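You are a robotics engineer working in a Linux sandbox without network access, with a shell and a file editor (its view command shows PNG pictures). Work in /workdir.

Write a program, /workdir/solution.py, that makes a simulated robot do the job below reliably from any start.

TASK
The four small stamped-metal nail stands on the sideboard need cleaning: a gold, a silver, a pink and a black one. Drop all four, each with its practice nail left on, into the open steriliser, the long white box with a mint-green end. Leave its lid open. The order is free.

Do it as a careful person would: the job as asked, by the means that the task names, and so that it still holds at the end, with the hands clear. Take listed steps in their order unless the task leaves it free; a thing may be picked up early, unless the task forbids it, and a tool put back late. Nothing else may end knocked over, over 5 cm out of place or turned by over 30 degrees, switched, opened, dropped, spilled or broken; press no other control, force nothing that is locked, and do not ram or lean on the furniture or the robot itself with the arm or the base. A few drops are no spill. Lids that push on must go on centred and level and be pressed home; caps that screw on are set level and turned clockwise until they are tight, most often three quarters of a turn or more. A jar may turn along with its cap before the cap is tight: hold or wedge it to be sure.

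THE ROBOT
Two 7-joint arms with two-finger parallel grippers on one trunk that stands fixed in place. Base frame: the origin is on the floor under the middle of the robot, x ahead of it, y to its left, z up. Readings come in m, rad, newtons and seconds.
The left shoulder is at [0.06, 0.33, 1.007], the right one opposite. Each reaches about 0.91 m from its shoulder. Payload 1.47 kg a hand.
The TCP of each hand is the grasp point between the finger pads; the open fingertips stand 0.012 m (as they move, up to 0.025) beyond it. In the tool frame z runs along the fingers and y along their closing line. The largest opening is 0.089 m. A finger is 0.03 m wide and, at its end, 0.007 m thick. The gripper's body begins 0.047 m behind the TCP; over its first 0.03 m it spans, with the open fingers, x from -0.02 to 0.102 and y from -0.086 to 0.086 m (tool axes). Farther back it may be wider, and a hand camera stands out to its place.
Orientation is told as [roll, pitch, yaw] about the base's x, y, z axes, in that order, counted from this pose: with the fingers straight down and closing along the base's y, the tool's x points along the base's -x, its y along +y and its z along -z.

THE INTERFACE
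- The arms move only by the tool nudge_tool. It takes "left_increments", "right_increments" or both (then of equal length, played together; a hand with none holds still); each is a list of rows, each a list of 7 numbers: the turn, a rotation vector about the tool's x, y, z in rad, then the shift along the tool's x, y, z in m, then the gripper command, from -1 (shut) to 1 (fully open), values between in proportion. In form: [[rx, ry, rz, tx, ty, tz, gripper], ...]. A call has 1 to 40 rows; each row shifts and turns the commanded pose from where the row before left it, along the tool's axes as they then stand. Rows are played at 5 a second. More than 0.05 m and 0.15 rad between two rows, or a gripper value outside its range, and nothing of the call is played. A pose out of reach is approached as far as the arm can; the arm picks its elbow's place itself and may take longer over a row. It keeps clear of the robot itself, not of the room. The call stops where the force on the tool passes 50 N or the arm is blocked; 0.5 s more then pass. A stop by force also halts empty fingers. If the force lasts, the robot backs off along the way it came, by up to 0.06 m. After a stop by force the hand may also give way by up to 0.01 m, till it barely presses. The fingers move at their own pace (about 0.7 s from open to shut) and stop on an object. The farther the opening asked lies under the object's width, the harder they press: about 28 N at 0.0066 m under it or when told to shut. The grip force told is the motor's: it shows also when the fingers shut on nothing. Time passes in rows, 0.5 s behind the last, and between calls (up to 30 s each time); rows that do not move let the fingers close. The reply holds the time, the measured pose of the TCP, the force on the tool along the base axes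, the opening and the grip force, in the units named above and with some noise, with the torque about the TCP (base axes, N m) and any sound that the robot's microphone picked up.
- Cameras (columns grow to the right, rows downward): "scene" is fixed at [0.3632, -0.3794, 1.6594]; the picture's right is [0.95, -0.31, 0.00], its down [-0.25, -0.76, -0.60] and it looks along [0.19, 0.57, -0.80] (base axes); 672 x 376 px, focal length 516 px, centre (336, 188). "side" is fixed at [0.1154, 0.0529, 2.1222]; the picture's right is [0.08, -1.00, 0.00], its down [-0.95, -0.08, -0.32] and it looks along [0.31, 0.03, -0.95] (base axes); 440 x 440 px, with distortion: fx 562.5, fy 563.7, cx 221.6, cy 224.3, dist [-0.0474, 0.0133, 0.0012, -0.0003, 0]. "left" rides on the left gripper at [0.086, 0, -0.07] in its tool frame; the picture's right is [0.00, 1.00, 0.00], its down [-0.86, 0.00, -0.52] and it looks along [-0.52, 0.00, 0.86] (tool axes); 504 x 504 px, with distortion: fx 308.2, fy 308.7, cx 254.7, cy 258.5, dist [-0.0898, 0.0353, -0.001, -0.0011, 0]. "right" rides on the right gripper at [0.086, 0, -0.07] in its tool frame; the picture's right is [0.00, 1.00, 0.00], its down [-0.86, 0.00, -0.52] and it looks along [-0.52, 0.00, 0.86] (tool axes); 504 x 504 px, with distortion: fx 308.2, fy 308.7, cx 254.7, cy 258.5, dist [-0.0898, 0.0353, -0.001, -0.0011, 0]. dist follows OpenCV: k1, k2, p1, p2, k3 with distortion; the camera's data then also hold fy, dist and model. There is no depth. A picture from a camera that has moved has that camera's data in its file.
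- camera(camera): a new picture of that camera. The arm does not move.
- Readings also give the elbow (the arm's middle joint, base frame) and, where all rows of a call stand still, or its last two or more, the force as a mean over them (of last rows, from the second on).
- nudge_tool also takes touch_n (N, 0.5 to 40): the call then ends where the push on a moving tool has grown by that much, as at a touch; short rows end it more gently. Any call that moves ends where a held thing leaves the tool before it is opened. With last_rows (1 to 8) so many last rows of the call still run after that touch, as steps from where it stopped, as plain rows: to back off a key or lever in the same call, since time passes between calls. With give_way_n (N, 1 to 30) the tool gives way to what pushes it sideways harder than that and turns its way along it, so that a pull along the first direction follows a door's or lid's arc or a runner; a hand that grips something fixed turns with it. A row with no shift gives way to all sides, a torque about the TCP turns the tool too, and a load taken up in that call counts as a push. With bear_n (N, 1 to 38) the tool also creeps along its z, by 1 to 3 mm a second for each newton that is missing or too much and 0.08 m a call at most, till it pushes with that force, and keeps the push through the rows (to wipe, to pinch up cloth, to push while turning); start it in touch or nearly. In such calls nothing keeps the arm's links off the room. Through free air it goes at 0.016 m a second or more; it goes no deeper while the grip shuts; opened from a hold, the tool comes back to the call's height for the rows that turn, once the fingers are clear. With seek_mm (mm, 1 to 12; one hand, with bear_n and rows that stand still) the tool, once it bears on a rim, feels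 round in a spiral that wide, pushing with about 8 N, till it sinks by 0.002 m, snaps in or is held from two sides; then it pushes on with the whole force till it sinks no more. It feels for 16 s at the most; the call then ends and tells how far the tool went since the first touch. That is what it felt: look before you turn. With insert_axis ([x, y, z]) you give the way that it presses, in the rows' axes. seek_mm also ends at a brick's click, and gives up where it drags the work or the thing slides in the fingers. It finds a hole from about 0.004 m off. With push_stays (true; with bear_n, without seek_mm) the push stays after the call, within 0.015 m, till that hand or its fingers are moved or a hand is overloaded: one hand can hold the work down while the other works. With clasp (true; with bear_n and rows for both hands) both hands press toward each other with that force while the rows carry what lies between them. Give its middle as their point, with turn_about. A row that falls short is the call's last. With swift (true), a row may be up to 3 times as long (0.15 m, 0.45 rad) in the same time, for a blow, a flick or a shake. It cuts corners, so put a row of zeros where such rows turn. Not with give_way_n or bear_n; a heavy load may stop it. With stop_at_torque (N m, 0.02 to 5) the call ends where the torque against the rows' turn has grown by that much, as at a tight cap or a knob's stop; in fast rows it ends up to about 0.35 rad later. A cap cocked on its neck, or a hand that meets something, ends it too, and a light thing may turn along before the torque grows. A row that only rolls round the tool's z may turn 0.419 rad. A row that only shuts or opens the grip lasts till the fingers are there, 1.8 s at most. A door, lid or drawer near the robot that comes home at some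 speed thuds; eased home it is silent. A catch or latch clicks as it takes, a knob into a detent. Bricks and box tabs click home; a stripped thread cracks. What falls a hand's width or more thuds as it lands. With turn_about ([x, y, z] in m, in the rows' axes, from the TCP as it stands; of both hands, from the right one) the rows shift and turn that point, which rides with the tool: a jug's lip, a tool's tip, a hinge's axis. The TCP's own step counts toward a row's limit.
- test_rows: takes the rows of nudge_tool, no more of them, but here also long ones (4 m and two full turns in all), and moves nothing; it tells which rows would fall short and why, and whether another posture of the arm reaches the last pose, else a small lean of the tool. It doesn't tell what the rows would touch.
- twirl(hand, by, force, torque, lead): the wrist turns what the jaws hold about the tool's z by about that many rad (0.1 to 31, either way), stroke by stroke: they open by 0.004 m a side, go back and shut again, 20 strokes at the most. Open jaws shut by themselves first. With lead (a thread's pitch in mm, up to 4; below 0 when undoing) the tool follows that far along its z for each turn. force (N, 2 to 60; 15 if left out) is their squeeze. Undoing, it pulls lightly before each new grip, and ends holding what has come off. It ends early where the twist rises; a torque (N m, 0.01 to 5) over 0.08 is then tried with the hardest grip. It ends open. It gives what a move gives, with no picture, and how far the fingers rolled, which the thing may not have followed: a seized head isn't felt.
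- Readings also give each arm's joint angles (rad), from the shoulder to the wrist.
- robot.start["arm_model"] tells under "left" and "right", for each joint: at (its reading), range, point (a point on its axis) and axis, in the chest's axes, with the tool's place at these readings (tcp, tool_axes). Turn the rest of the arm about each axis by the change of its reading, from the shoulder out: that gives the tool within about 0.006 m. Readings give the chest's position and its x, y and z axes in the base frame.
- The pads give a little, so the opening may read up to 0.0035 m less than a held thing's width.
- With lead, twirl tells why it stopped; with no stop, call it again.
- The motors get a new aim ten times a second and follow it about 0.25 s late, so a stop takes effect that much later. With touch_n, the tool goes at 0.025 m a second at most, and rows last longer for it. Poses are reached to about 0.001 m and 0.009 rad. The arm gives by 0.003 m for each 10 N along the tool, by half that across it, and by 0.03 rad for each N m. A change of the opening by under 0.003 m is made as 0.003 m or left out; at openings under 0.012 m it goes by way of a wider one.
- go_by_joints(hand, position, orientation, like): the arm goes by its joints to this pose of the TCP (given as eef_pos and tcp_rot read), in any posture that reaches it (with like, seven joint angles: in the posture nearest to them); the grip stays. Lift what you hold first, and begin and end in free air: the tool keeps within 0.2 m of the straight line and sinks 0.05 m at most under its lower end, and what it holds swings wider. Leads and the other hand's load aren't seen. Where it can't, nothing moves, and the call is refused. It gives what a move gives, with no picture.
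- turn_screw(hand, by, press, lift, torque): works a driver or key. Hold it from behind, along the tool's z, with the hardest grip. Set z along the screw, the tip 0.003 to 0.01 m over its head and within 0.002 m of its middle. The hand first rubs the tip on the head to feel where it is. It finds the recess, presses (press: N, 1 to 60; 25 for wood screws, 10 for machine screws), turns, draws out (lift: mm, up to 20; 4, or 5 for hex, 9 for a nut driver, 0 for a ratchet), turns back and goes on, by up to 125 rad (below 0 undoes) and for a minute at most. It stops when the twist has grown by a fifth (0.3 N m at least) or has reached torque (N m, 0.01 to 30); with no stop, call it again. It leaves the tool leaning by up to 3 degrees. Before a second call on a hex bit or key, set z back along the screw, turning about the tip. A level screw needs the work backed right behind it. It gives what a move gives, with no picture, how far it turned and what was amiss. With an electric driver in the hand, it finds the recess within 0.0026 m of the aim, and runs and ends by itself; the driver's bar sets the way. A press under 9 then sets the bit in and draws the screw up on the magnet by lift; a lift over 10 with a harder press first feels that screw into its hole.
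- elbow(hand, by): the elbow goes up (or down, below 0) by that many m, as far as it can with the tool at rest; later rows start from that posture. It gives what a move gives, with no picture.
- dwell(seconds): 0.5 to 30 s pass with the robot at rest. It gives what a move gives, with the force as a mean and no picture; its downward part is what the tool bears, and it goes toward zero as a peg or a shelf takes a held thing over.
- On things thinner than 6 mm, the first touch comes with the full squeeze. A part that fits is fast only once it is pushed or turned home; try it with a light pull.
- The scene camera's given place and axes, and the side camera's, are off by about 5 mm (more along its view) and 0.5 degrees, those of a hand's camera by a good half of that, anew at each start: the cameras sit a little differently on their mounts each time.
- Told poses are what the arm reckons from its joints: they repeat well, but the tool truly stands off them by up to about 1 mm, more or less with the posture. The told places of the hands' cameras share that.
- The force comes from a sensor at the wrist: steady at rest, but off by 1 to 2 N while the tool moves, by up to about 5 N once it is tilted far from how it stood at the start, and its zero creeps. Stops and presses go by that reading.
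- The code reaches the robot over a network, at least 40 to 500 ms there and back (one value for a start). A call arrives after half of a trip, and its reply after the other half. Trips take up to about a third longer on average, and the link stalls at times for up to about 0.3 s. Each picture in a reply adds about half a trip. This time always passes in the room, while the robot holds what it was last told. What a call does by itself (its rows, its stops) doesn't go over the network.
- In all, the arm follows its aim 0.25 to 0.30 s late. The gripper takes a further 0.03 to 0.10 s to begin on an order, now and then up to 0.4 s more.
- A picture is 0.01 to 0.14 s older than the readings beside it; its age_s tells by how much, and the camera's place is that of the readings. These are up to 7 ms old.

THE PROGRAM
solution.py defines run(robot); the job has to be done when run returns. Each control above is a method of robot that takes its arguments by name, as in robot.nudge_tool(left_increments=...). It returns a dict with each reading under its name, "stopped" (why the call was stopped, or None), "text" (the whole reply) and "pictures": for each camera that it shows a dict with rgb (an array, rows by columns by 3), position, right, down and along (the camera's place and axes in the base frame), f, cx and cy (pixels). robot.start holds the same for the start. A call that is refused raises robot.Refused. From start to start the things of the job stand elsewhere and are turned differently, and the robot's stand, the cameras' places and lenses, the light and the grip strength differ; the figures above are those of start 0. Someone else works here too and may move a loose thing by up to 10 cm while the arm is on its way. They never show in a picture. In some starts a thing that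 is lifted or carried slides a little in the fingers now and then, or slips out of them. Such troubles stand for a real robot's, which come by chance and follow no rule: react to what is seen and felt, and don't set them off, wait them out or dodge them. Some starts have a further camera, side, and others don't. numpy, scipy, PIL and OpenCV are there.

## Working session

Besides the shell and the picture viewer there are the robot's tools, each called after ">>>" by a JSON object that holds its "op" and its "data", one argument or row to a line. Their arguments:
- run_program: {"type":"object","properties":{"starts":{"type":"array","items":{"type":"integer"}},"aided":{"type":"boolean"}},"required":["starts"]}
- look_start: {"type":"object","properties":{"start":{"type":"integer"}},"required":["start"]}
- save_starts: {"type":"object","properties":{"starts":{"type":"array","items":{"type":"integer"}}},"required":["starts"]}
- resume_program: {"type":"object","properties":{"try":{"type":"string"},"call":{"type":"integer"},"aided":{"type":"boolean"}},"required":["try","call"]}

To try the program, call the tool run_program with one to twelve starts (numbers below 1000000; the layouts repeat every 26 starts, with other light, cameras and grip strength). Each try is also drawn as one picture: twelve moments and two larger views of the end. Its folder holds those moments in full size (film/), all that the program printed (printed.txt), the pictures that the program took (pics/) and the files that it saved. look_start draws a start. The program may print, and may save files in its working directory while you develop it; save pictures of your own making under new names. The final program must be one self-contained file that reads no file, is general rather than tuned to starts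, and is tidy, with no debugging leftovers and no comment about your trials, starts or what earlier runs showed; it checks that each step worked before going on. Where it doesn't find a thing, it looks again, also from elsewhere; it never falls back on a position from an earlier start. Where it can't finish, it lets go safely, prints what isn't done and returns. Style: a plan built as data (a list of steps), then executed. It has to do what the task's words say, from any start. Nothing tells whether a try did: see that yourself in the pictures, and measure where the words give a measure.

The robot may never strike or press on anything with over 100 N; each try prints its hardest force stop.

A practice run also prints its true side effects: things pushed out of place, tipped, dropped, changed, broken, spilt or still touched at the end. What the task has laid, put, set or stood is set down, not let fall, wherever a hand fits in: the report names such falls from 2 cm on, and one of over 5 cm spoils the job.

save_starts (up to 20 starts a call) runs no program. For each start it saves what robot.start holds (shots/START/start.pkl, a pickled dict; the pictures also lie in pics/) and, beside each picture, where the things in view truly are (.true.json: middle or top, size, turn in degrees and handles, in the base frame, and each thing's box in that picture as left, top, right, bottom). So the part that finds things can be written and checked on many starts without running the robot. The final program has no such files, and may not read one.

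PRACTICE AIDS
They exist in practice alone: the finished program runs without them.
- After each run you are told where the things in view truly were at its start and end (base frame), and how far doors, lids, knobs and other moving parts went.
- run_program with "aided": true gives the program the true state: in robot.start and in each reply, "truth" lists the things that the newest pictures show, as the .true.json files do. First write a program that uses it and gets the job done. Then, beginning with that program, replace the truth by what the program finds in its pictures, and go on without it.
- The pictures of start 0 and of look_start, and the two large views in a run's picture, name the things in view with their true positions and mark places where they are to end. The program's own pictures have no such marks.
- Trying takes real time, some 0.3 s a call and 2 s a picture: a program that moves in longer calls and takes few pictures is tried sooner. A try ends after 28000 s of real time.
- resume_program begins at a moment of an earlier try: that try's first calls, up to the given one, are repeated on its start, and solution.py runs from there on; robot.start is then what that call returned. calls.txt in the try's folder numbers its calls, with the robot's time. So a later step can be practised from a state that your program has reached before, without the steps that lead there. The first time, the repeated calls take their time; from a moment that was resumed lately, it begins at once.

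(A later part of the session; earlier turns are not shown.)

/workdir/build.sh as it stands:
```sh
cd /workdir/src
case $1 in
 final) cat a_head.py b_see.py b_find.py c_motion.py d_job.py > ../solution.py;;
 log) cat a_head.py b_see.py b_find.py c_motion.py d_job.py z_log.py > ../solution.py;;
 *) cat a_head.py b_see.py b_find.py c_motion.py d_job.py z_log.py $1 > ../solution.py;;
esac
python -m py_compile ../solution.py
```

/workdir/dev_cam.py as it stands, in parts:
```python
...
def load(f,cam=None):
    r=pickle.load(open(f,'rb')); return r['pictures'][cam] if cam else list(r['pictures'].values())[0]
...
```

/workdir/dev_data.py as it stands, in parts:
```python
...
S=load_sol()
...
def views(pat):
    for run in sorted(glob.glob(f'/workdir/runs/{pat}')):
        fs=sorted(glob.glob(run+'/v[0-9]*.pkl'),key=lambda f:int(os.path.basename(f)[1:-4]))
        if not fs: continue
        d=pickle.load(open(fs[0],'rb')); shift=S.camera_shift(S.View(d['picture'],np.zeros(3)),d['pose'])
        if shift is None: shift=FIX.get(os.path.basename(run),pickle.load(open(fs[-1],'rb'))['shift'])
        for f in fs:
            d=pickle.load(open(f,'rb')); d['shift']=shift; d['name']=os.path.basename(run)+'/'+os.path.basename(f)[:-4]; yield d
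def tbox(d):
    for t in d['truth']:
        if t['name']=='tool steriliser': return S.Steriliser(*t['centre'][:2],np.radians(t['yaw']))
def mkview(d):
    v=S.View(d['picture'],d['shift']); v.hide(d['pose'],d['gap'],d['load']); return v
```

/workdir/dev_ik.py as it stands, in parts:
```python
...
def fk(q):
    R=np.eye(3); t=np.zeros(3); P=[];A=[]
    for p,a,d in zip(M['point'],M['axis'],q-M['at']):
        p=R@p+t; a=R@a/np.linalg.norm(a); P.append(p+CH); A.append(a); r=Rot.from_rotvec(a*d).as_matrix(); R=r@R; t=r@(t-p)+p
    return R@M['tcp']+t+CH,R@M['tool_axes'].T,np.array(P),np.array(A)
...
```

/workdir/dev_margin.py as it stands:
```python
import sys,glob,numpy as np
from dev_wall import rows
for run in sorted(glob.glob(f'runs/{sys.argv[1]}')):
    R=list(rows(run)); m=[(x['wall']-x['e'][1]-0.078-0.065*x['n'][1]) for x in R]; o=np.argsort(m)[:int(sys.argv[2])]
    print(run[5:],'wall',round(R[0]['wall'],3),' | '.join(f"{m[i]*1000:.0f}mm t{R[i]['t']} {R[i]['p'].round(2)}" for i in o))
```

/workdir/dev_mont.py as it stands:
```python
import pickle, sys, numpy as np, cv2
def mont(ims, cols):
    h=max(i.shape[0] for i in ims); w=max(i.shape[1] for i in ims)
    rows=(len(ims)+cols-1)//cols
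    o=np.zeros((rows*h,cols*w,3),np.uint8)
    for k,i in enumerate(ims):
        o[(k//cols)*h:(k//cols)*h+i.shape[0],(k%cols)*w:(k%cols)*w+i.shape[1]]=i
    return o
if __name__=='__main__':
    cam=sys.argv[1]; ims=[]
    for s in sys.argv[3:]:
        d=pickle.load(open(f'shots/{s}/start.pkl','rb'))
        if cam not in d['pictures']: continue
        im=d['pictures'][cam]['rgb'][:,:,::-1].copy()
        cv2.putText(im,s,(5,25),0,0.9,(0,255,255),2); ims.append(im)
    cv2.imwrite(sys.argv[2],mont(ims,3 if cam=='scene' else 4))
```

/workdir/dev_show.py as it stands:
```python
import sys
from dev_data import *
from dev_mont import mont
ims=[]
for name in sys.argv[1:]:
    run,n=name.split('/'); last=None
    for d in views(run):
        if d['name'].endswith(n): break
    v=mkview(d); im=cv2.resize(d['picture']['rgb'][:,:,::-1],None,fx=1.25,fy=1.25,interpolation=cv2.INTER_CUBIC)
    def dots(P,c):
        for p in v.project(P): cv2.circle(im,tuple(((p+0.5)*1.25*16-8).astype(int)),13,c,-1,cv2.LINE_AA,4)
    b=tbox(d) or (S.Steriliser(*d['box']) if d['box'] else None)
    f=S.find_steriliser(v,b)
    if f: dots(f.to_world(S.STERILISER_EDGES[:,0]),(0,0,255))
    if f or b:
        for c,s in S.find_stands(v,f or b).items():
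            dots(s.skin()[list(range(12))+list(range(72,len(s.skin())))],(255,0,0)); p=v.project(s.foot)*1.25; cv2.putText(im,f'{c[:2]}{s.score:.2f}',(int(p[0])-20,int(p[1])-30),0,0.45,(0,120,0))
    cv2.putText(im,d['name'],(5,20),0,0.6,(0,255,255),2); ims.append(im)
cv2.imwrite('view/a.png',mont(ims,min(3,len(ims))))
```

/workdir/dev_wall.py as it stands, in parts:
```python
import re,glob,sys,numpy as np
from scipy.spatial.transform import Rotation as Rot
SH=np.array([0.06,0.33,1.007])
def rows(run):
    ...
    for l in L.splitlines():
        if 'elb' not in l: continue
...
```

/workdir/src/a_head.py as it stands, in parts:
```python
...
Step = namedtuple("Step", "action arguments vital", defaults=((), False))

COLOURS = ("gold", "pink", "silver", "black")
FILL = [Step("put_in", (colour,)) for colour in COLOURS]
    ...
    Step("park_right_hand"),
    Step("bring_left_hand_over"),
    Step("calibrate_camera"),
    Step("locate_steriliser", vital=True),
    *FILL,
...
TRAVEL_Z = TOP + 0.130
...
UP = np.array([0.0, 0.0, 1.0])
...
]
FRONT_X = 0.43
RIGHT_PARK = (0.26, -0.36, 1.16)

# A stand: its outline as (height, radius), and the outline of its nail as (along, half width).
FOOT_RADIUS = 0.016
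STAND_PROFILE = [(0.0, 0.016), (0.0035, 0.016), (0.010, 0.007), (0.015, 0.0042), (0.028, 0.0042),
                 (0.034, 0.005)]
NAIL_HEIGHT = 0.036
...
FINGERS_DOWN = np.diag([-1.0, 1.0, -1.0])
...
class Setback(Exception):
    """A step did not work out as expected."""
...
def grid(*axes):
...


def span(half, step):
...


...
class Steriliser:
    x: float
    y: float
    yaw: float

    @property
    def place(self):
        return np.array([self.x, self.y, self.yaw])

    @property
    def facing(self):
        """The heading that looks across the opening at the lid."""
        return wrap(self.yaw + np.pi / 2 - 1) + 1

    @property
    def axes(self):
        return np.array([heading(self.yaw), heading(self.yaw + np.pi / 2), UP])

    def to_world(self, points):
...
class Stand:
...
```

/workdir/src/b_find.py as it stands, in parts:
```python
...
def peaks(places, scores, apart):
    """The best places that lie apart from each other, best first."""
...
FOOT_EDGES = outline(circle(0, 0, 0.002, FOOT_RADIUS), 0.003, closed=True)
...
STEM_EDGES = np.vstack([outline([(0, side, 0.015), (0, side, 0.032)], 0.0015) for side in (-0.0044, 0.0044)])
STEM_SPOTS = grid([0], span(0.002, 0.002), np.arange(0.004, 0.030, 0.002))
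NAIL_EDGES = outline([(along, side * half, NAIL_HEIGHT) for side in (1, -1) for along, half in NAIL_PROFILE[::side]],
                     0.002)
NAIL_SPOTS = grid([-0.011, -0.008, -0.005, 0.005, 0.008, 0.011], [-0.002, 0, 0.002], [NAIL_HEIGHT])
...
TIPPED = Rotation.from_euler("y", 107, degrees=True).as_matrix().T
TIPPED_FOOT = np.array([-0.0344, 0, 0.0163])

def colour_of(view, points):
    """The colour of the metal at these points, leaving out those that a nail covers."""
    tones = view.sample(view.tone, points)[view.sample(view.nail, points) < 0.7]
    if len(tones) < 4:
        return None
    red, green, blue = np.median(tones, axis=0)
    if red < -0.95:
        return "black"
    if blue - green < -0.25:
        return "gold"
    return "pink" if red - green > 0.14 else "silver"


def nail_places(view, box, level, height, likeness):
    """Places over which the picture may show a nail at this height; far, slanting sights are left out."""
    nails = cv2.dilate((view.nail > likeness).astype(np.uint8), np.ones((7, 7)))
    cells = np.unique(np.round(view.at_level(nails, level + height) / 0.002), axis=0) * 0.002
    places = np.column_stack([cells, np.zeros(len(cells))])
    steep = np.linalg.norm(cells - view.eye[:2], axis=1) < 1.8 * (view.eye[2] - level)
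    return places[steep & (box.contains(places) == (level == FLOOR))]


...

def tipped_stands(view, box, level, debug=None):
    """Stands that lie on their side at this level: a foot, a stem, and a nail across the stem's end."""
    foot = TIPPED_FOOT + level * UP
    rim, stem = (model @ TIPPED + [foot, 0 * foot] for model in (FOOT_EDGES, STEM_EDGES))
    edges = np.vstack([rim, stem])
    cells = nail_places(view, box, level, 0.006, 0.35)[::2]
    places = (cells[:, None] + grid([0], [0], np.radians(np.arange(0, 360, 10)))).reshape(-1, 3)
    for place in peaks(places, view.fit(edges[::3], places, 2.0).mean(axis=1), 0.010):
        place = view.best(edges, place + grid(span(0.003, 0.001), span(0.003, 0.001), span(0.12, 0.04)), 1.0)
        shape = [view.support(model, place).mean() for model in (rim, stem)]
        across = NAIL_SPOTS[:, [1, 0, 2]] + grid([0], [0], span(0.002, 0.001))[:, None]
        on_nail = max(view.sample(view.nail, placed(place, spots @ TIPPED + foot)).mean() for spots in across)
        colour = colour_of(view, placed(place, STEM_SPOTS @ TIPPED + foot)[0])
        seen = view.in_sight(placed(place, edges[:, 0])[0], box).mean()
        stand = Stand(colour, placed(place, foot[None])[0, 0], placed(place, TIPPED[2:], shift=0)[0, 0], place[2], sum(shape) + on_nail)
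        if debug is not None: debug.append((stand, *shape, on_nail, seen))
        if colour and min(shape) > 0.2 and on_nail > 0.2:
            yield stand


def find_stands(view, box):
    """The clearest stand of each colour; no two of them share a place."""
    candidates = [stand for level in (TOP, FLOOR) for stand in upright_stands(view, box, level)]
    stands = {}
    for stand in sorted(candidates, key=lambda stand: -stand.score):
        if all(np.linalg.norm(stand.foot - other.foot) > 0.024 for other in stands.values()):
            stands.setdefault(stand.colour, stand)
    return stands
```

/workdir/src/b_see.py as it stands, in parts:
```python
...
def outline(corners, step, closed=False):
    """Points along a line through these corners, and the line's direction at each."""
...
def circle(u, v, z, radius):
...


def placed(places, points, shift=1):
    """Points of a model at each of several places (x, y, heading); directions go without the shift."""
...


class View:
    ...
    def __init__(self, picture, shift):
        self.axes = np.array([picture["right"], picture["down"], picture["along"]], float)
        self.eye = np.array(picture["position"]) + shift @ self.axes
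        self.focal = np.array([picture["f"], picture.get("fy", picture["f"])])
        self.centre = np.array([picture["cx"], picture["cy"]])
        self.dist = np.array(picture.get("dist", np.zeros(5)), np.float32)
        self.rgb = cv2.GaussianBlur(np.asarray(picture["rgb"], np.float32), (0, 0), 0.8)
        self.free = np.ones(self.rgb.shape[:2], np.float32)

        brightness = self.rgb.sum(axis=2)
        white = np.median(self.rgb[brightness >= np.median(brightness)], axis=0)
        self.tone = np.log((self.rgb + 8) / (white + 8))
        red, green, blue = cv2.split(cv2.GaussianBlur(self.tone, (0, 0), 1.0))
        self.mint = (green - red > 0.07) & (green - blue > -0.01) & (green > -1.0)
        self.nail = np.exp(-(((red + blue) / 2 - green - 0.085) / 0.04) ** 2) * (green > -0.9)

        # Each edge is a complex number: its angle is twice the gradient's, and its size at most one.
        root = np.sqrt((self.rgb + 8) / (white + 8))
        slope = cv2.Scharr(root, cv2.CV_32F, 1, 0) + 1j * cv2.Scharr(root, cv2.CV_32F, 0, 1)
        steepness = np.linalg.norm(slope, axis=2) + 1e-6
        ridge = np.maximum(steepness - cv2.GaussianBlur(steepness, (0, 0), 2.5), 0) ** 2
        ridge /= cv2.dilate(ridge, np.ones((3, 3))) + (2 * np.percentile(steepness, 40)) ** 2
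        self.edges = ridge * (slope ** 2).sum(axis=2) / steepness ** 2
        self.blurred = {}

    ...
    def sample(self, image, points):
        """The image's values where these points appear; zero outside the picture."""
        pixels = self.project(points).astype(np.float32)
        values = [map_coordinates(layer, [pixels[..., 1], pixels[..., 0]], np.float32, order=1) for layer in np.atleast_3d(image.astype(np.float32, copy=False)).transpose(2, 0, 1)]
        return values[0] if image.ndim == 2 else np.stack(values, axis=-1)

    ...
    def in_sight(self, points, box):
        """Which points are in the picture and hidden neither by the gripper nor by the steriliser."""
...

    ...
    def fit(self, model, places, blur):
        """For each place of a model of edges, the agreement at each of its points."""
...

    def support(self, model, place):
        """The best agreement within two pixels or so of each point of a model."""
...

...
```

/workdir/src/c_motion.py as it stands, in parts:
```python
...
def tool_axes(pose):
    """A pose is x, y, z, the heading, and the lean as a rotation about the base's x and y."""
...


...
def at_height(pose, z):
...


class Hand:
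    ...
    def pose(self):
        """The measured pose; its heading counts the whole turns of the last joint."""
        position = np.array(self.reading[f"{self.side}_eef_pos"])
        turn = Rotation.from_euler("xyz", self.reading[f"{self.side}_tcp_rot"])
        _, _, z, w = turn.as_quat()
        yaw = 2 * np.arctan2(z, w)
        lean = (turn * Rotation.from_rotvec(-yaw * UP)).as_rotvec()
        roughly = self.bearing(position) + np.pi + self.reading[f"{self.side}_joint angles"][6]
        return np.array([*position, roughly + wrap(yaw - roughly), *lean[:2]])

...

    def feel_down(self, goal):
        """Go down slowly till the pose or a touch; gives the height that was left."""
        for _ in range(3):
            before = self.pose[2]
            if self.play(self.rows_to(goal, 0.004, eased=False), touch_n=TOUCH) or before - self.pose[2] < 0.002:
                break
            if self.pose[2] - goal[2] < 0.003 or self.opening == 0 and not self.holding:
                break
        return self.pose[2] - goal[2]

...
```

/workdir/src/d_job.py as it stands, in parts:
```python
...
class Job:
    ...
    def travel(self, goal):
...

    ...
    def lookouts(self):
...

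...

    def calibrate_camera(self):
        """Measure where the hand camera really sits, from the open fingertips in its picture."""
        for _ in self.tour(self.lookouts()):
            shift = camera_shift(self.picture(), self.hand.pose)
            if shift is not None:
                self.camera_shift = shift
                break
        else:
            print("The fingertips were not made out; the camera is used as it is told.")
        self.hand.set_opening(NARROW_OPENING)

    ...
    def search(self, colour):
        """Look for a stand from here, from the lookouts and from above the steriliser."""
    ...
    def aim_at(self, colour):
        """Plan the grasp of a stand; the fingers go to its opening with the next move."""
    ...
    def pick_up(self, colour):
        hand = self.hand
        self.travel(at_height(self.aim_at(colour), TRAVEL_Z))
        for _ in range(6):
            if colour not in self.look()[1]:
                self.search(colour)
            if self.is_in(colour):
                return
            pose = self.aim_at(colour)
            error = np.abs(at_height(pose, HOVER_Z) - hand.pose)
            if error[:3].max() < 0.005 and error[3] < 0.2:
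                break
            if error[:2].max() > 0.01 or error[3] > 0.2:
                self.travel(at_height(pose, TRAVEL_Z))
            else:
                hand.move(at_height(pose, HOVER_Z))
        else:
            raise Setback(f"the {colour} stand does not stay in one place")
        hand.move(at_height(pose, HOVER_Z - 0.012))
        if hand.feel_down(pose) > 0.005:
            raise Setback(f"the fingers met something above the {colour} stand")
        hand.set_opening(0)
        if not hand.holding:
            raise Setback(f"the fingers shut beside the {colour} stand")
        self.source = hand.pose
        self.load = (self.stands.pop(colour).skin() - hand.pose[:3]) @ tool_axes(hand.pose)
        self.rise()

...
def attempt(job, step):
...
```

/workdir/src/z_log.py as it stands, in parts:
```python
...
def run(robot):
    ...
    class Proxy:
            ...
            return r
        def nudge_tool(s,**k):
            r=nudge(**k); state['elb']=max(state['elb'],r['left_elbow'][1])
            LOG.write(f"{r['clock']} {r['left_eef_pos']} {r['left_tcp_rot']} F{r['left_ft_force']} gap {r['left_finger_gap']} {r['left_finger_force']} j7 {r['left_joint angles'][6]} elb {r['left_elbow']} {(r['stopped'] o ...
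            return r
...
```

```bash
cd /workdir && export OMP_NUM_THREADS=1 && python - <<'E'
p='src/a_head.py'; s=open(p).read()
s=s.replace('''FRONT_X = 0.43
''','''FRONT_X = 0.43

# The left arm's joints at the first lookout. While the third one stays within these bounds, the elbow
# keeps over the shoulder or inside it; with a twisted upper arm it would swing out against the wall.
POSTURE = (0.65, 0.21, 0.40, 1.36, -0.36, 1.69, -1.22)
GOOD_TWIST = (0.05, 0.65)
''')
s=s.replace('''    Step("bring_left_hand_over"),
''','''    Step("bring_left_hand_over"),
    Step("settle_arm"),
''')
open(p,'w').write(s)

p='src/c_motion.py'; s=open(p).read()
s=s.replace('''    @property
    def holding(self):''','''    @property
    def joints(self):
        return self.reading[f"{self.side}_joint angles"]

    @property
    def holding(self):''')
s=s.replace('''self.reading[f"{self.side}_joint angles"][6]''','self.joints[6]')
s=s.replace('''    def feel_down(self, goal):''','''    def change_posture(self, goal, joints):
        """Go by the joints to a pose close by, in the posture nearest to these angles."""
        turn = Rotation.from_matrix(tool_axes(goal) @ FINGERS_DOWN).as_euler("xyz")
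        self.reading = self.robot.go_by_joints(hand=self.side, position=goal[:3].tolist(),
                                               orientation=turn.tolist(), like=list(joints))
        if self.reading["stopped"] or np.abs(np.subtract(self.joints, joints)).max() > 0.3:
            raise Setback(f"the {self.side} arm did not reach its posture")

    def feel_down(self, goal):''')
open(p,'w').write(s)

p='src/d_job.py'; s=open(p).read()
s=s.replace('''    def calibrate_camera(self):''','''    def settle_arm(self):
        self.hand.change_posture(self.lookouts()[0], POSTURE)

    def calibrate_camera(self):''')
s=s.replace('''        hand = self.hand
        self.travel(at_height(self.aim_at(colour), TRAVEL_Z))
''','''        hand = self.hand
        if not GOOD_TWIST[0] < hand.joints[2] < GOOD_TWIST[1]:
            self.travel(self.lookouts()[0])
            attempt(self, Step("settle_arm"))
        self.travel(at_height(self.aim_at(colour), TRAVEL_Z))
''')
open(p,'w').write(s)

p='src/z_log.py'; s=open(p).read()
s=s.replace('''        def nudge_tool(s,**k):
            r=nudge(**k);''','''        def go_by_joints(s,**k): return s.note(robot.go_by_joints(**k))
        def nudge_tool(s,**k): return s.note(nudge(**k))
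        def note(s,r):
            pass;''').replace("""elb {r['left_elbow']} ""","""elb {r['left_elbow']} q {r['left_joint angles'][:3]} """)
open(p,'w').write(s)
E
cat > /tmp/j2.py <<'E'
import sys; sys.path.insert(0,'/workdir')
from dev_ik import *
qg=np.array((0.65, 0.21, 0.40, 1.36, -0.36, 1.69, -1.22))
for q0 in ([-1.24,-0.63,1.43,1.47,0.63,1.73,2.9],[-1.42,-0.28,2.24,1.39,-0.08,1.62,-1.42],[0.36,0.09,0.39,1.51,-0.04,1.55,-2.82]):
    for q in np.linspace(q0,qg,6):
        t,R,P,A=fk(q); print(t.round(3),'wrist',P[6].round(2),'elb',P[3].round(2),'cam',(t+R@[0.103,0,-0.095]).round(2))
    print()
E
python /tmp/j2.py; sh build.sh log
```

```text
[4.320e-01 1.000e-03 1.119e+00] wrist [0.43 0.   1.27] elb [0.06 0.16 1.25] cam [0.34 0.05 1.21]
[0.384 0.004 1.197] wrist [0.37 0.01 1.35] elb [0.02 0.21 1.28] cam [0.37 0.11 1.29]
[0.369 0.019 1.233] wrist [0.35 0.03 1.38] elb [0.03 0.26 1.3 ] cam [0.44 0.09 1.33]
[0.38  0.021 1.227] wrist [0.36 0.03 1.38] elb [0.06 0.29 1.3 ] cam [ 0.47 -0.    1.33]
[ 0.396 -0.003  1.185] wrist [ 0.38 -0.01  1.33] elb [0.11 0.29 1.3 ] cam [ 0.42 -0.11  1.28]
[ 0.397 -0.051  1.123] wrist [ 0.37 -0.08  1.27] elb [0.13 0.25 1.28] cam [ 0.32 -0.15  1.18]

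[ 0.398 -0.052  1.118] wrist [ 0.37 -0.09  1.26] elb [0.08 0.21 1.28] cam [ 0.32 -0.15  1.18]
[ 0.379 -0.043  1.183] wrist [ 0.34 -0.06  1.33] elb [0.07 0.25 1.29] cam [ 0.29 -0.13  1.24]
[ 0.375 -0.027  1.216] wrist [ 0.33 -0.04  1.36] elb [0.07 0.27 1.3 ] cam [ 0.29 -0.11  1.28]
[ 0.386 -0.021  1.21 ] wrist [ 0.35 -0.03  1.36] elb [0.09 0.29 1.3 ] cam [ 0.3  -0.11  1.28]
[ 0.397 -0.031  1.174] wrist [ 0.37 -0.05  1.32] elb [0.12 0.28 1.29] cam [ 0.32 -0.12  1.25]
[ 0.397 -0.051  1.123] wrist [ 0.37 -0.08  1.27] elb [0.13 0.25 1.28] cam [ 0.32 -0.15  1.18]

[0.433 0.002 1.117] wrist [0.43 0.   1.27] elb [0.12 0.29 1.29] cam [0.34 0.04 1.21]
[ 0.426 -0.008  1.117] wrist [ 0.42 -0.02  1.27] elb [0.13 0.28 1.29] cam [0.32 0.   1.21]
[ 0.419 -0.019  1.118] wrist [ 0.41 -0.03  1.27] elb [0.13 0.27 1.29] cam [ 0.31 -0.04  1.2 ]
[ 0.412 -0.029  1.119] wrist [ 0.4  -0.05  1.27] elb [0.13 0.26 1.29] cam [ 0.31 -0.08  1.2 ]
[ 0.405 -0.04   1.121] wrist [ 0.38 -0.07  1.27] elb [0.13 0.26 1.29] cam [ 0.31 -0.12  1.19]
[ 0.397 -0.051  1.123] wrist [ 0.37 -0.08  1.27] elb [0.13 0.25 1.28] cam [ 0.32 -0.15  1.18]
```

>>> {"op": "run_program", "data": {
  "starts": [43,44,58]
}}

```text
start 43: the program ran to its end; ended at 166 s after 86 calls; force stops 0; side effects: none; picture: runs/014_start43/film.png
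truly, at the start (base frame, m): gold nail stand middle [0.44, -0.08, 0.818], turned -90.0 degrees; tool steriliser middle [0.634, 0.056, 0.834], turned -81.0 degrees; silver nail stand middle [0.44, 0.11, 0.818], turned -90.0 degrees; black nail stand middle [0.44, 0.2, 0.818], turned -90.0 degrees; pink nail stand middle [0.43, 0.02, 0.818], turned 0.0 degrees; practice nail middle [0.44, 0.2, 0.836], turned -90.0 degrees; practice nail middle [0.44, -0.08, 0.836], turned -90.0 degrees; practice nail middle [0.44, 0.11, 0.836], turned -90.0 degrees; practice nail middle [0.43, 0.02, 0.836], turned 0.0 degrees; sand polish bottle middle [0.658, -0.216, 1.334], turned -77.0 degrees; coral polish bottle middle [0.658, 0.192, 1.334], turned -95.0 degrees; steriliser start button middle [0.63, -0.057, 0.868], slid to -0.0 (shut 0.0, open 0.002); steriliser lid middle [0.701, 0.095, 0.915], turned to 105.0 degrees (shut 0.0, open 105.0); disinfectant spray middle [0.5, -0.4, 0.912], turned -90.0 degrees
truly, at the end (base frame, m): gold nail stand middle [0.626, 0.061, 0.83], turned -171.0 degrees; tool steriliser middle [0.634, 0.056, 0.834], turned -81.0 degrees; silver nail stand middle [0.633, 0.019, 0.83], turned -171.0 degrees; black nail stand middle [0.609, 0.146, 0.83], turned -170.0 degrees; pink nail stand middle [0.619, 0.104, 0.83], turned 9.0 degrees; disinfectant spray trigger middle [0.5, -0.369, 0.98], turned to -0.0 degrees (shut 0.0, open 20.0); steriliser start button middle [0.63, -0.057, 0.868], slid to -0.0 (shut 0.0, open 0.002); practice nail middle [0.633, 0.019, 0.848], turned -171.0 degrees; disinfectant spray middle [0.5, -0.4, 0.912], turned -90.0 degrees; sand polish bottle middle [0.658, -0.216, 1.334], turned -77.0 degrees; practice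 nail middle [0.626, 0.061, 0.848], turned -171.0 degrees; practice nail middle [0.619, 0.103, 0.848], turned 9.0 degrees; steriliser lid middle [0.701, 0.095, 0.915], turned to 105.0 degrees (shut 0.0, open 105.0); practice nail middle [0.609, 0.146, 0.848], turned -170.0 degrees; coral polish bottle middle [0.658, 0.192, 1.334], turned -95.0 degrees; sponge middle [0.47, -0.53, 0.816]
truly, parts that move: steriliser start button slides from 0 (shut) to 2 (open) mm: -0 at the start, -0 to -0 on the way, -0 at the end; steriliser lid turns from 0 (shut) to 105 (open) degrees: 105 at the start, 105 to 105 on the way, 105 at the end; top sideboard drawer slides from 0 (shut) to 308 (open) mm: 0 at the start, 0 to 0 on the way, 0 at the end; left sideboard door turns from 0 (shut) to 108 (open) degrees: 0 at the start, 0 to 0 on the way, 0 at the end; disinfectant spray trigger turns from 0 (shut) to 20 (open) degrees: -0 at the start, -0 to -0 on the way, -0 at the end
All four stands are in the steriliser, with their nails on.
max elbow y 0.321 cpu 12.9

start 44: the program ran to its end; ended at 191 s after 96 calls; force stops 0; side effects: none; picture: runs/014_start44/film.png
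truly, at the start (base frame, m): gold nail stand middle [0.44, -0.03, 0.818], turned -90.0 degrees; tool steriliser middle [0.649, 0.002, 0.834], turned 7.0 degrees; silver nail stand middle [0.44, 0.16, 0.818], turned -90.0 degrees; black nail stand middle [0.44, 0.25, 0.818], turned -90.0 degrees; pink nail stand middle [0.43, 0.07, 0.818], turned 0.0 degrees; practice nail middle [0.44, 0.25, 0.836], turned -90.0 degrees; disinfectant spray trigger middle [0.5, -0.319, 0.98], turned to -0.0 degrees (shut 0.0, open 20.0); practice nail middle [0.44, 0.16, 0.836], turned -90.0 degrees; ash polish bottle middle [0.65, -0.098, 1.334], turned -86.0 degrees; practice nail middle [0.44, -0.03, 0.836], turned -90.0 degrees; sand polish bottle middle [0.658, -0.166, 1.334], turned -77.0 degrees; practice nail middle [0.43, 0.07, 0.836], turned 0.0 degrees; steriliser lid middle [0.612, 0.071, 0.915], turned to 105.0 degrees (shut 0.0, open 105.0); disinfectant spray middle [0.5, -0.35, 0.912], turned -90.0 degrees
truly, at the end (base frame, m): gold nail stand middle [0.687, 0.002, 0.83], turned -80.0 degrees; tool steriliser middle [0.649, 0.002, 0.834], turned 7.0 degrees; silver nail stand middle [0.603, -0.012, 0.83], turned -83.0 degrees; black nail stand middle [0.562, -0.017, 0.83], turned -83.0 degrees; pink nail stand middle [0.643, -0.006, 0.83], turned 99.0 degrees; disinfectant spray trigger middle [0.5, -0.319, 0.98], turned to -0.0 degrees (shut 0.0, open 20.0); steriliser lid middle [0.612, 0.071, 0.915], turned to 105.0 degrees (shut 0.0, open 105.0); practice nail middle [0.562, -0.017, 0.848], turned -83.0 degrees; ash polish bottle middle [0.65, -0.098, 1.334], turned -86.0 degrees; practice nail middle [0.603, -0.012, 0.848], turned -83.0 degrees; sand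 polish bottle middle [0.658, -0.166, 1.334], turned -77.0 degrees; disinfectant spray middle [0.5, -0.35, 0.912], turned -90.0 degrees; practice nail middle [0.643, -0.006, 0.848], turned 99.0 degrees; practice nail middle [0.687, 0.003, 0.848], turned -80.0 degrees; sponge middle [0.47, -0.48, 0.816]; steriliser start button middle [0.761, -0.005, 0.868], slid to -0.0 (shut 0.0, open 0.002)
truly, parts that move: disinfectant spray trigger turns from 0 (shut) to 20 (open) degrees: -0 at the start, -0 to -0 on the way, -0 at the end; steriliser lid turns from 0 (shut) to 105 (open) degrees: 105 at the start, 105 to 105 on the way, 105 at the end; steriliser start button slides from 0 (shut) to 2 (open) mm: -0 at the start, -0 to -0 on the way, -0 at the end; top sideboard drawer slides from 0 (shut) to 308 (open) mm: 0 at the start, 0 to 0 on the way, 0 at the end; left sideboard door turns from 0 (shut) to 108 (open) degrees: 0 at the start, 0 to 0 on the way, 0 at the end
All four stands are in the steriliser, with their nails on.
max elbow y 0.347 cpu 19.1

start 58: the program ran to its end; ended at 156 s after 86 calls; force stops 0; side effects: none; picture: runs/014_start58/film.png
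truly, at the start (base frame, m): gold nail stand middle [0.39, -0.08, 0.818], turned -90.0 degrees; tool steriliser middle [0.566, 0.04, 0.834], turned -114.0 degrees; silver nail stand middle [0.39, 0.11, 0.818], turned -90.0 degrees; black nail stand middle [0.39, 0.2, 0.818], turned -90.0 degrees; pink nail stand middle [0.38, 0.02, 0.818], turned 0.0 degrees; steriliser start button middle [0.501, -0.052, 0.868], slid to -0.0 (shut 0.0, open 0.002); practice nail middle [0.39, -0.08, 0.836], turned -90.0 degrees; practice nail middle [0.38, 0.02, 0.836], turned 0.0 degrees; disinfectant spray trigger middle [0.45, -0.369, 0.98], turned to -0.0 degrees (shut 0.0, open 20.0); plum polish bottle middle [0.6, 0.26, 1.334], turned -104.0 degrees; practice nail middle [0.39, 0.2, 0.836], turned -90.0 degrees; sky polish bottle middle [0.6, 0.056, 1.334], turned -77.0 degrees; practice nail middle [0.39, 0.11, 0.836], turned -90.0 degrees; steriliser lid middle [0.644, 0.036, 0.915], turned to 105.0 degrees (shut 0.0, open 105.0); disinfectant spray middle [0.45, -0.4, 0.912], turned -90.0 degrees; tool steriliser cord middle [0.64, -0.193, 0.818]
truly, at the end (base frame, m): gold nail stand middle [0.562, 0.051, 0.83], turned 177.0 degrees; tool steriliser middle [0.566, 0.04, 0.834], turned -114.0 degrees; silver nail stand middle [0.546, 0.016, 0.83], turned 173.0 degrees; black nail stand middle [0.597, 0.13, 0.83], turned -175.0 degrees; pink nail stand middle [0.58, 0.088, 0.83], turned 2.0 degrees; disinfectant spray trigger middle [0.45, -0.369, 0.98], turned to -0.0 degrees (shut 0.0, open 20.0); practice nail middle [0.547, 0.016, 0.848], turned 173.0 degrees; steriliser lid middle [0.644, 0.036, 0.915], turned to 105.0 degrees (shut 0.0, open 105.0); practice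 nail middle [0.562, 0.051, 0.848], turned 177.0 degrees; disinfectant spray middle [0.45, -0.4, 0.912], turned -90.0 degrees; practice nail middle [0.58, 0.088, 0.848], turned 2.0 degrees; practice nail middle [0.597, 0.13, 0.848], turned -175.0 degrees; tool steriliser cord middle [0.64, -0.193, 0.818]; sponge middle [0.42, -0.53, 0.816]; plum polish bottle middle [0.6, 0.26, 1.334], turned -104.0 degrees; tool steriliser plug middle [0.738, -0.25, 0.92], turned -90.0 degrees
truly, parts that move: steriliser start button slides from 0 (shut) to 2 (open) mm: -0 at the start, -0 to -0 on the way, -0 at the end; disinfectant spray trigger turns from 0 (shut) to 20 (open) degrees: -0 at the start, -0 to -0 on the way, -0 at the end; steriliser lid turns from 0 (shut) to 105 (open) degrees: 105 at the start, 105 to 105 on the way, 105 at the end; top sideboard drawer slides from 0 (shut) to 308 (open) mm: 0 at the start, 0 to 0 on the way, 0 at the end; left sideboard door turns from 0 (shut) to 108 (open) degrees: 0 at the start, 0 to 0 on the way, 0 at the end
All four stands are in the steriliser, with their nails on.
max elbow y 0.3448 cpu 16.6
```

```bash
cd /workdir && export OMP_NUM_THREADS=1 && python dev_margin.py '014*' 4; for r in 43 44 58; do python - <<E
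import re
L=[l for l in open('runs/014_start$r/log.txt') if ' q ' in l]
print($r,' '.join(re.search(r' q \[.*?, .*?, (.*?)\]',l)[1][:4] for l in L[::2]))
E
done; grep -c go_by runs/014_start*/calls.txt; grep -h -o "touch.\{0,30\}" runs/01[34]*/log.txt | sort | uniq -c; grep -l heard runs/01[34]*/log.txt
```

```text
014_start43 wall 0.485 24mm t139.6 [0.44 0.2  0.93] | 24mm t128.0 [0.44 0.2  0.93] | 28mm t130.6 [0.44 0.2  0.88] | 30mm t132.9 [0.44 0.2  0.87]
014_start44 wall 0.535 53mm t103.2 [0.36 0.16 0.93] | 55mm t160.1 [0.4  0.25 0.93] | 62mm t158.1 [0.44 0.25 0.93] | 62mm t146.9 [0.44 0.25 0.93]
014_start58 wall 0.485 1mm t2.8 [0.33 0.2  1.16] | 9mm t119.2 [0.39 0.2  0.93] | 10mm t129.9 [0.39 0.2  0.93] | 16mm t121.5 [0.39 0.2  0.88]
43 0.7 1.43 0.47 0.48 0.27 0.27 0.26 0.37 0.33 0.32 0.34 0.50 0.48 0.51 0.31 0.30 0.32 0.27 0.28 0.27 0.34 0.31 0.25 0.28 0.18 0.18 0.17 0.23 0.22 0.24 0.26 0.35
44 0.66 1.44 0.45 0.45 0.33 0.26 0.25 0.25 0.19 0.19 0.19 0.30 0.34 0.34 0.34 0.18 0.18 0.18 0.19 0.12 0.08 0.08 0.08 0.34 0.25 0.24 0.26 0.40 0.02 0.03 0.03 0.41 0.33 0.31 0.33 0.30 0.59
58 0.13 0.35 0.38 0.38 0.34 0.33 0.32 0.33 0.30 0.29 0.30 0.45 0.44 0.45 0.29 0.24 0.26 0.27 0.28 0.29 0.23 0.24 0.19 0.18 0.12 0.13 0.11 0.05 0.02 0.03 0.09 0.20
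runs/014_start43/calls.txt:1
runs/014_start44/calls.txt:1
runs/014_start58/calls.txt:1
```

```bash
cd /workdir && sed -i 's/COLOURS = ("gold", "pink", "silver", "black")/COLOURS = ("black", "silver", "pink", "gold")/; s/GOOD_TWIST = (0.05, 0.65)/GOOD_TWIST = (0.10, 0.65)/' src/a_head.py && cat > dev_tr.py <<'E'
import re,glob,sys,numpy as np
for run in sorted(glob.glob('runs/'+sys.argv[1])):
    last={}; ev=[]; t=0; held=False
    for l in open(run+'/log.txt'):
        if 'elb' in l:
            t=l.split()[0]; g=re.search(r'gap ([\d.]+) ([\d.]+)',l); z=float(re.findall(r'\[([-\d., e]+)\]',l)[0].split(',')[2])
            if 'stopped' in l: ev.append(f"{t}:stop z{z:.3f} "+l.split('hand): ')[-1][:28])
            if 'heard' in l: ev.append(f"{t}:{l[l.index('heard'):][:14]}")
            if float(g[1])<0.004: ev.append(f'{t}:EMPTY')
        for c,v in re.findall(r'(gold|silver|black|pink|box )\[([^\]]+)\]',l):
            v=np.array(v.split(),float)
            if c in last and np.linalg.norm(v[:2]-last[c][:2])>0.015 and (c=='box ' or v[2]==last[c][2]): ev.append(f"{t}:{c} jumps {(v-last[c])[:2].round(3)}")
            last[c]=v
    print(run[5:],' | '.join(ev[:8]))
E
python dev_tr.py '00[678]*'; python dev_tr.py '01[34]*'
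```

```text
006_start0 
007_start11 67.3:stop z0.861 the force on the tool change | 68.5:stop z0.861 the force on the tool change
007_start15 
007_start18 
007_start19 48.2:stop z0.857 the force on the tool change | 49.4:stop z0.857 the force on the tool change | 109.5:stop z0.856 the force on the tool change | 110.6:stop z0.856 the force on the tool change
007_start2 
007_start4 107.0:stop z0.857 the force on the tool change | 108.1:stop z0.857 the force on the tool change | 141.1:stop z0.856 the force on the tool change
007_start5 
008_start26 113.2:stop z0.858 the force on the tool change | 114.4:stop z0.858 the force on the tool change
008_start27 
008_start29 53.6:stop z0.851 the force on the tool change | 163.9:stop z0.854 the force on the tool change
008_start32 
013_start33 44.0:stop z0.851 the force on the tool change
013_start35 158.5:stop z0.852 the force on the tool change
013_start38 80.5:stop z0.852 the force on the tool change
013_start39 43.0:stop z0.861 the force on the tool change | 44.3:stop z0.861 the force on the tool change | 106.3:stop z0.860 the force on the tool change | 107.4:stop z0.859 the force on the tool change | 138.9:stop z0.852 the force on the tool change
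013_start40 71.9:stop z0.852 the force on the tool change
013_start42 108.9:stop z0.851 the force on the tool change | 117.7:stop z0.928 the arm was blocked (forearm | 120.2:stop z0.929 the arm was blocked (forearm | 123.7:stop z0.927 the arm was blocked (forearm | 129.1:stop z0.927 the arm was blocked (forearm | 156.2:stop z0.861 the force on the tool change | 157.3:stop z0.861 the force on the tool change
013_start43 132.4:stop z0.928 the arm was blocked (forearm | 136.0:stop z0.927 the arm was blocked (forearm | 138.8:stop z0.927 the arm was blocked (forearm | 142.4:stop z0.924 the arm was blocked (forearm | 145.3:stop z0.925 the arm was blocked (forearm | 148.9:stop z0.922 the arm was blocked (forearm | 151.7:stop z0.923 the arm was blocked (forearm | 171.2:stop z0.929 the arm was blocked (forearm
013_start44 102.5:stop z0.930 the arm was blocked (forearm | 106.5:stop z0.930 the arm was blocked (forearm | 122.7:stop z0.929 the arm was blocked (forearm | 126.4:stop z0.926 the arm was blocked (forearm | 129.2:stop z0.926 the arm was blocked (forearm | 145.9:stop z0.869 the force on the tool change | 147.1:stop z0.869 the force on the tool change | 158.7:stop z0.929 the arm was blocked (forearm
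014_start43 
014_start44 91.7:stop z0.852 the force on the tool change
014_start58 
```

```bash
cd /workdir && export OMP_NUM_THREADS=1 && python - <<'E'
p='src/b_see.py'; s=open(p).read()
s=s.replace('''        self.tone = np.log((self.rgb + 8) / (white + 8))
        red, green, blue = cv2.split(cv2.GaussianBlur(self.tone, (0, 0), 1.0))
''','''        red, green, blue = cv2.split(cv2.GaussianBlur(np.log((self.rgb + 8) / (white + 8)), (0, 0), 1.0))
''')
s=s.replace('''* (green > -0.9)
''','''* (green > -0.9)
        black, yellowish, reddish = red < -0.95, blue - green < -0.25, red - green > 0.14
        lit = ~black & (blue - green < 0.14)
        self.metal = {"black": black, "gold": lit & yellowish, "pink": lit & ~yellowish & reddish,
                      "silver": lit & ~yellowish & ~reddish}
''')
s=s.replace('''        values = [map_coordinates(layer, [pixels[..., 1], pixels[..., 0]], np.float32, order=1) for layer in np.atleast_3d(image.astype(np.float32, copy=False)).transpose(2, 0, 1)]
''','''        layers = np.atleast_3d(image.astype(np.float32, copy=False)).transpose(2, 0, 1)
        values = [map_coordinates(layer, [pixels[..., 1], pixels[..., 0]], order=1) for layer in layers]
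''')
open(p,'w').write(s)
p='src/b_find.py'; s=open(p).read()
a=s.index('def colour_of'); b=s.index('def nail_places')
s=s[:a]+'''def colour_of(view, points):
    """The colour of the metal at these points, leaving out those that a nail covers."""
    bare = points[view.sample(view.nail, points) < 0.7]
    return max(COLOURS, key=lambda colour: view.sample(view.metal[colour], bare).sum()) if len(bare) > 3 else None


'''+s[b:]
s=s.replace('''STEM_SPOTS = grid([0], span(0.002, 0.002), np.arange(0.004, 0.030, 0.002))
''','''BODY_SPOTS = np.vstack([grid([0], [-0.002, 0.002], span(0.009, 0.003) + 0.021),
                        outline(circle(0, 0, 0.002, 0.013), 0.006, closed=True)[:, 0]])
BESIDE_STEM = grid([0], [-0.008, 0.008], span(0.006, 0.003) + 0.024)
''')
a=s.index('def tipped_stands'); b=s.index('def find_stands')
s=s[:a]+'''def tipped_stands(view, box, level, colour, debug=None):
    """Stands of this colour that lie on their side at this level: a foot, a stem, and a nail across its end."""
    foot = TIPPED_FOOT + level * UP
    edges = np.vstack([FOOT_EDGES, STEM_EDGES]) @ TIPPED + [foot, 0 * foot]

    def share(image, places, spots):
        return view.sample(image, placed(places, spots @ TIPPED + foot)).mean(axis=1)

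    def merit(places, blur):
        body, beside = (share(view.metal[colour], places, spots) for spots in (BODY_SPOTS, BESIDE_STEM))
        return body - 0.3 * beside + 2 * view.fit(edges, places, blur).mean(axis=1) + 0.5 * share(view.nail, places, NAIL_SPOTS[:, [1, 0, 2]])

    cells = nail_places(view, box, level, 0.006, 0.35)[::2]
    places = (cells[:, None] + grid([0], [0], np.radians(np.arange(0, 360, 8)))).reshape(-1, 3)
    places = places[share(view.metal[colour], places, BODY_SPOTS[::3]) > 0.6]
    for place in peaks(places, merit(places, 2.0), 0.010):
        near = place + grid(span(0.003, 0.001), span(0.003, 0.001), span(0.12, 0.04))
        place = near[merit(near, 1.0).argmax()]
        rim, stem = (part.mean() for part in np.split(view.support(edges, place), [len(FOOT_EDGES)]))
        on_nail = max(share(view.nail, place, NAIL_SPOTS[:, [1, 0, 2]] + up * UP)[0] for up in span(0.002, 0.001))
        body = share(view.metal[colour], place, BODY_SPOTS)[0]; beside = share(view.metal[colour], place, BESIDE_STEM)[0]
        seen = view.in_sight(placed(place, edges[:, 0])[0], box).mean()
        stand = Stand(colour, placed(place, foot[None])[0, 0], placed(place, TIPPED[2:], shift=0)[0, 0], place[2], merit(place, 1.0)[0])
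        if debug is not None: debug.append((stand, stand.score, rim, stem, on_nail, body, beside, seen))
        yield stand


'''+s[b:]
open(p,'w').write(s)
E
cat > dev_ly.py <<'E'
import sys,time
from dev_data import *
from multiprocessing import Pool
cv2.setNumThreads(1)
def one(d):
    b=tbox(d) or (S.Steriliser(*d['box']) if d['box'] else None); out=[]
    if b is None: return out
    v=mkview(d); up=S.find_stands(v,b)
    L={t['name'].split()[0]:t for t in d['truth'] if t['name'].endswith('stand') and t['tilt']>20 and t['centre'][2]<0.84}
    for c in S.COLOURS:
        if c in up and c not in L: continue
        dbg=[]; t0=time.time()
        for lv in (S.TOP,S.FLOOR): list(S.tipped_stands(v,b,lv,c,dbg))
        dbg=[x for x in dbg if x[-1]>0.75]
        x=max(dbg,key=lambda x:x[1]) if dbg else None; t=L.get(c)
        vis=t is not None and v.in_sight(np.array(t['centre'])+S.grid(*[[-0.008,0.008]]*3),b).mean()>0.8
        if x is None:
            if vis: out.append(('M',d['name'],c))
            continue
        st=x[0]; e=np.linalg.norm(st.foot+0.018*st.axis-t['centre'])*1000 if t else 999
        out.append(('T' if e<8 else 'W' if vis else 'F',d['name'],c,np.round(x[1:],2),round(e,1),round((np.degrees(st.angle)-t['yaw'])%180-90) if t else st.foot.round(2),round(time.time()-t0,1),'UP' if c in up else ''))
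    return out
R=[x for r in Pool(2).map(one,[d for pat in sys.argv[1:] for d in views(pat)]) for x in r]; pickle.dump(R,open('/tmp/ly.pkl','wb'))
T=[r for r in R if r[0]=='T']; print('score rim stem nail body beside seen')
for c in S.COLOURS:
    A=np.array([[*r[3],r[4],abs(r[5]),r[6]] for r in T if r[2]==c])
    if len(A): print(c,len(A),'\n min',A.min(0),'\n med',np.median(A,0).round(2),'\n max',A.max(0))
for r in R:
    if r[0] in 'MW' or r[-1]=='UP': print(*r)
for r in sorted([r for r in R if r[0]=='F'],key=lambda r:-r[3][0])[:12]: print(*r)
E
python dev_ly.py '011*' '012*' '010*'; python dev_st.py '00[67]*' | head -4
```

```text
score rim stem nail body beside seen
black 14 
 min [1.33 0.3  0.28 0.19 0.87 0.4  0.87 1.1  0.   0.1 ] 
 med [1.62 0.42 0.39 0.78 1.   0.5  1.   3.45 1.5  0.1 ] 
 max [1.79 0.54 0.54 0.92 1.   0.85 1.   7.4  3.   0.2 ]
silver 3 
 min [1.5  0.32 0.26 0.81 1.   0.83 1.   1.7  1.   0.2 ] 
 med [1.6  0.41 0.55 0.85 1.   0.9  1.   2.1  1.   0.2 ] 
 max [1.65 0.41 0.64 0.9  1.   1.   1.   2.4  2.   0.3 ]
pink 10 
 min [1.21 0.22 0.29 0.2  0.85 0.   1.   0.9  1.   0.1 ] 
 med [1.43 0.28 0.38 0.46 0.98 0.   1.   2.55 2.   0.2 ] 
 max [1.78 0.37 0.49 0.86 1.   0.02 1.   4.6  8.   0.3 ]
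gold 14 
 min [1.51 0.32 0.36 0.23 0.91 0.   1.   1.9  1.   0.1 ] 
 med [1.84 0.54 0.52 0.51 1.   0.02 1.   2.7  1.   0.1 ] 
 max [1.97 0.59 0.62 0.71 1.   0.2  1.   4.2  5.   0.3 ]
F 012_start34/v06 silver [1.4  0.17 0.52 0.43 0.96 0.07 1.  ] 646.8 -25 1.8 UP
F 012_start8/v05 silver [1.44 0.09 0.24 0.98 0.97 0.5  1.  ] 999 [0.51 0.12 0.82] 1.1 
F 012_start10/v06 silver [1.42 0.07 0.25 0.96 0.97 0.5  1.  ] 999 [0.47 0.03 0.82] 1.4 
F 012_start8/v06 silver [1.42 0.17 0.43 0.48 0.96 0.03 1.  ] 999 [ 0.56 -0.39  0.82] 1.5 
F 012_start34/v04 silver [1.4  0.07 0.27 0.93 0.97 0.5  1.  ] 190.7 1 1.2 
F 012_start34/v06 silver [1.4  0.17 0.52 0.43 0.96 0.07 1.  ] 646.8 -25 1.8 UP
F 011_start10/v06 silver [1.39 0.12 0.27 0.9  0.99 0.5  1.  ] 999 [0.44 0.09 0.82] 1.3 
F 012_start36/v05 silver [1.38 0.06 0.21 0.94 0.98 0.5  1.  ] 999 [0.42 0.13 0.82] 1.3 
F 012_start34/v07 silver [1.36 0.07 0.29 0.66 1.   0.5  1.  ] 187.5 12 1.2 
F 012_start34/v05 silver [1.31 0.17 0.31 0.75 1.   0.73 1.  ] 168.6 -1 1.0 
F 012_start8/v08 silver [1.29 0.07 0.07 0.91 1.   0.5  0.85] 999 [0.71 0.25 0.83] 0.2 
F 012_start8/v09 silver [1.29 0.06 0.03 0.97 0.96 0.51 1.  ] 999 [0.7  0.24 0.83] 0.2 
F 012_start34/v03 silver [1.27 0.06 0.2  0.81 0.93 0.5  1.  ] 188.9 17 1.0 
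time 0.18278921298358752
Counter({'ok': 375, 'BAD': 6, 'missed': 1})
upright 375 score pct [1.31 1.44 1.56 1.82] err sd [1.2 1.6]
007_start11/v03 black BAD [ 3.2 -7.2] 1.2 True -5
```

```bash
cd /workdir && export OMP_NUM_THREADS=1 && python dev_show.py 012_start34/v06 && python - <<'E'
import pickle,numpy as np
R=pickle.load(open('/tmp/ly.pkl','rb'))
for r in sorted([r for r in R if r[0]=='F' and r[3][4]>0.75 and r[3][3]>0.15],key=lambda r:-min(r[3][1:3]))[:5]: print(*r)
E
```

```text
F 012_start34/v14 pink [1.26 0.28 0.57 0.18 0.77 0.   1.  ] 999 [0.51 0.14 0.82] 0.4 
F 012_start34/v05 silver [1.31 0.17 0.31 0.75 1.   0.73 1.  ] 168.6 -1 1.0 
F 012_start34/v06 silver [1.4  0.17 0.52 0.43 0.96 0.07 1.  ] 646.8 -25 1.8 UP
F 012_start8/v06 silver [1.42 0.17 0.43 0.48 0.96 0.03 1.  ] 999 [ 0.56 -0.39  0.82] 1.5 
F 010_start14/v06 black [0.87 0.15 0.25 0.23 0.78 0.28 1.  ] 999 [ 0.55 -0.36  0.82] 0.2 
```

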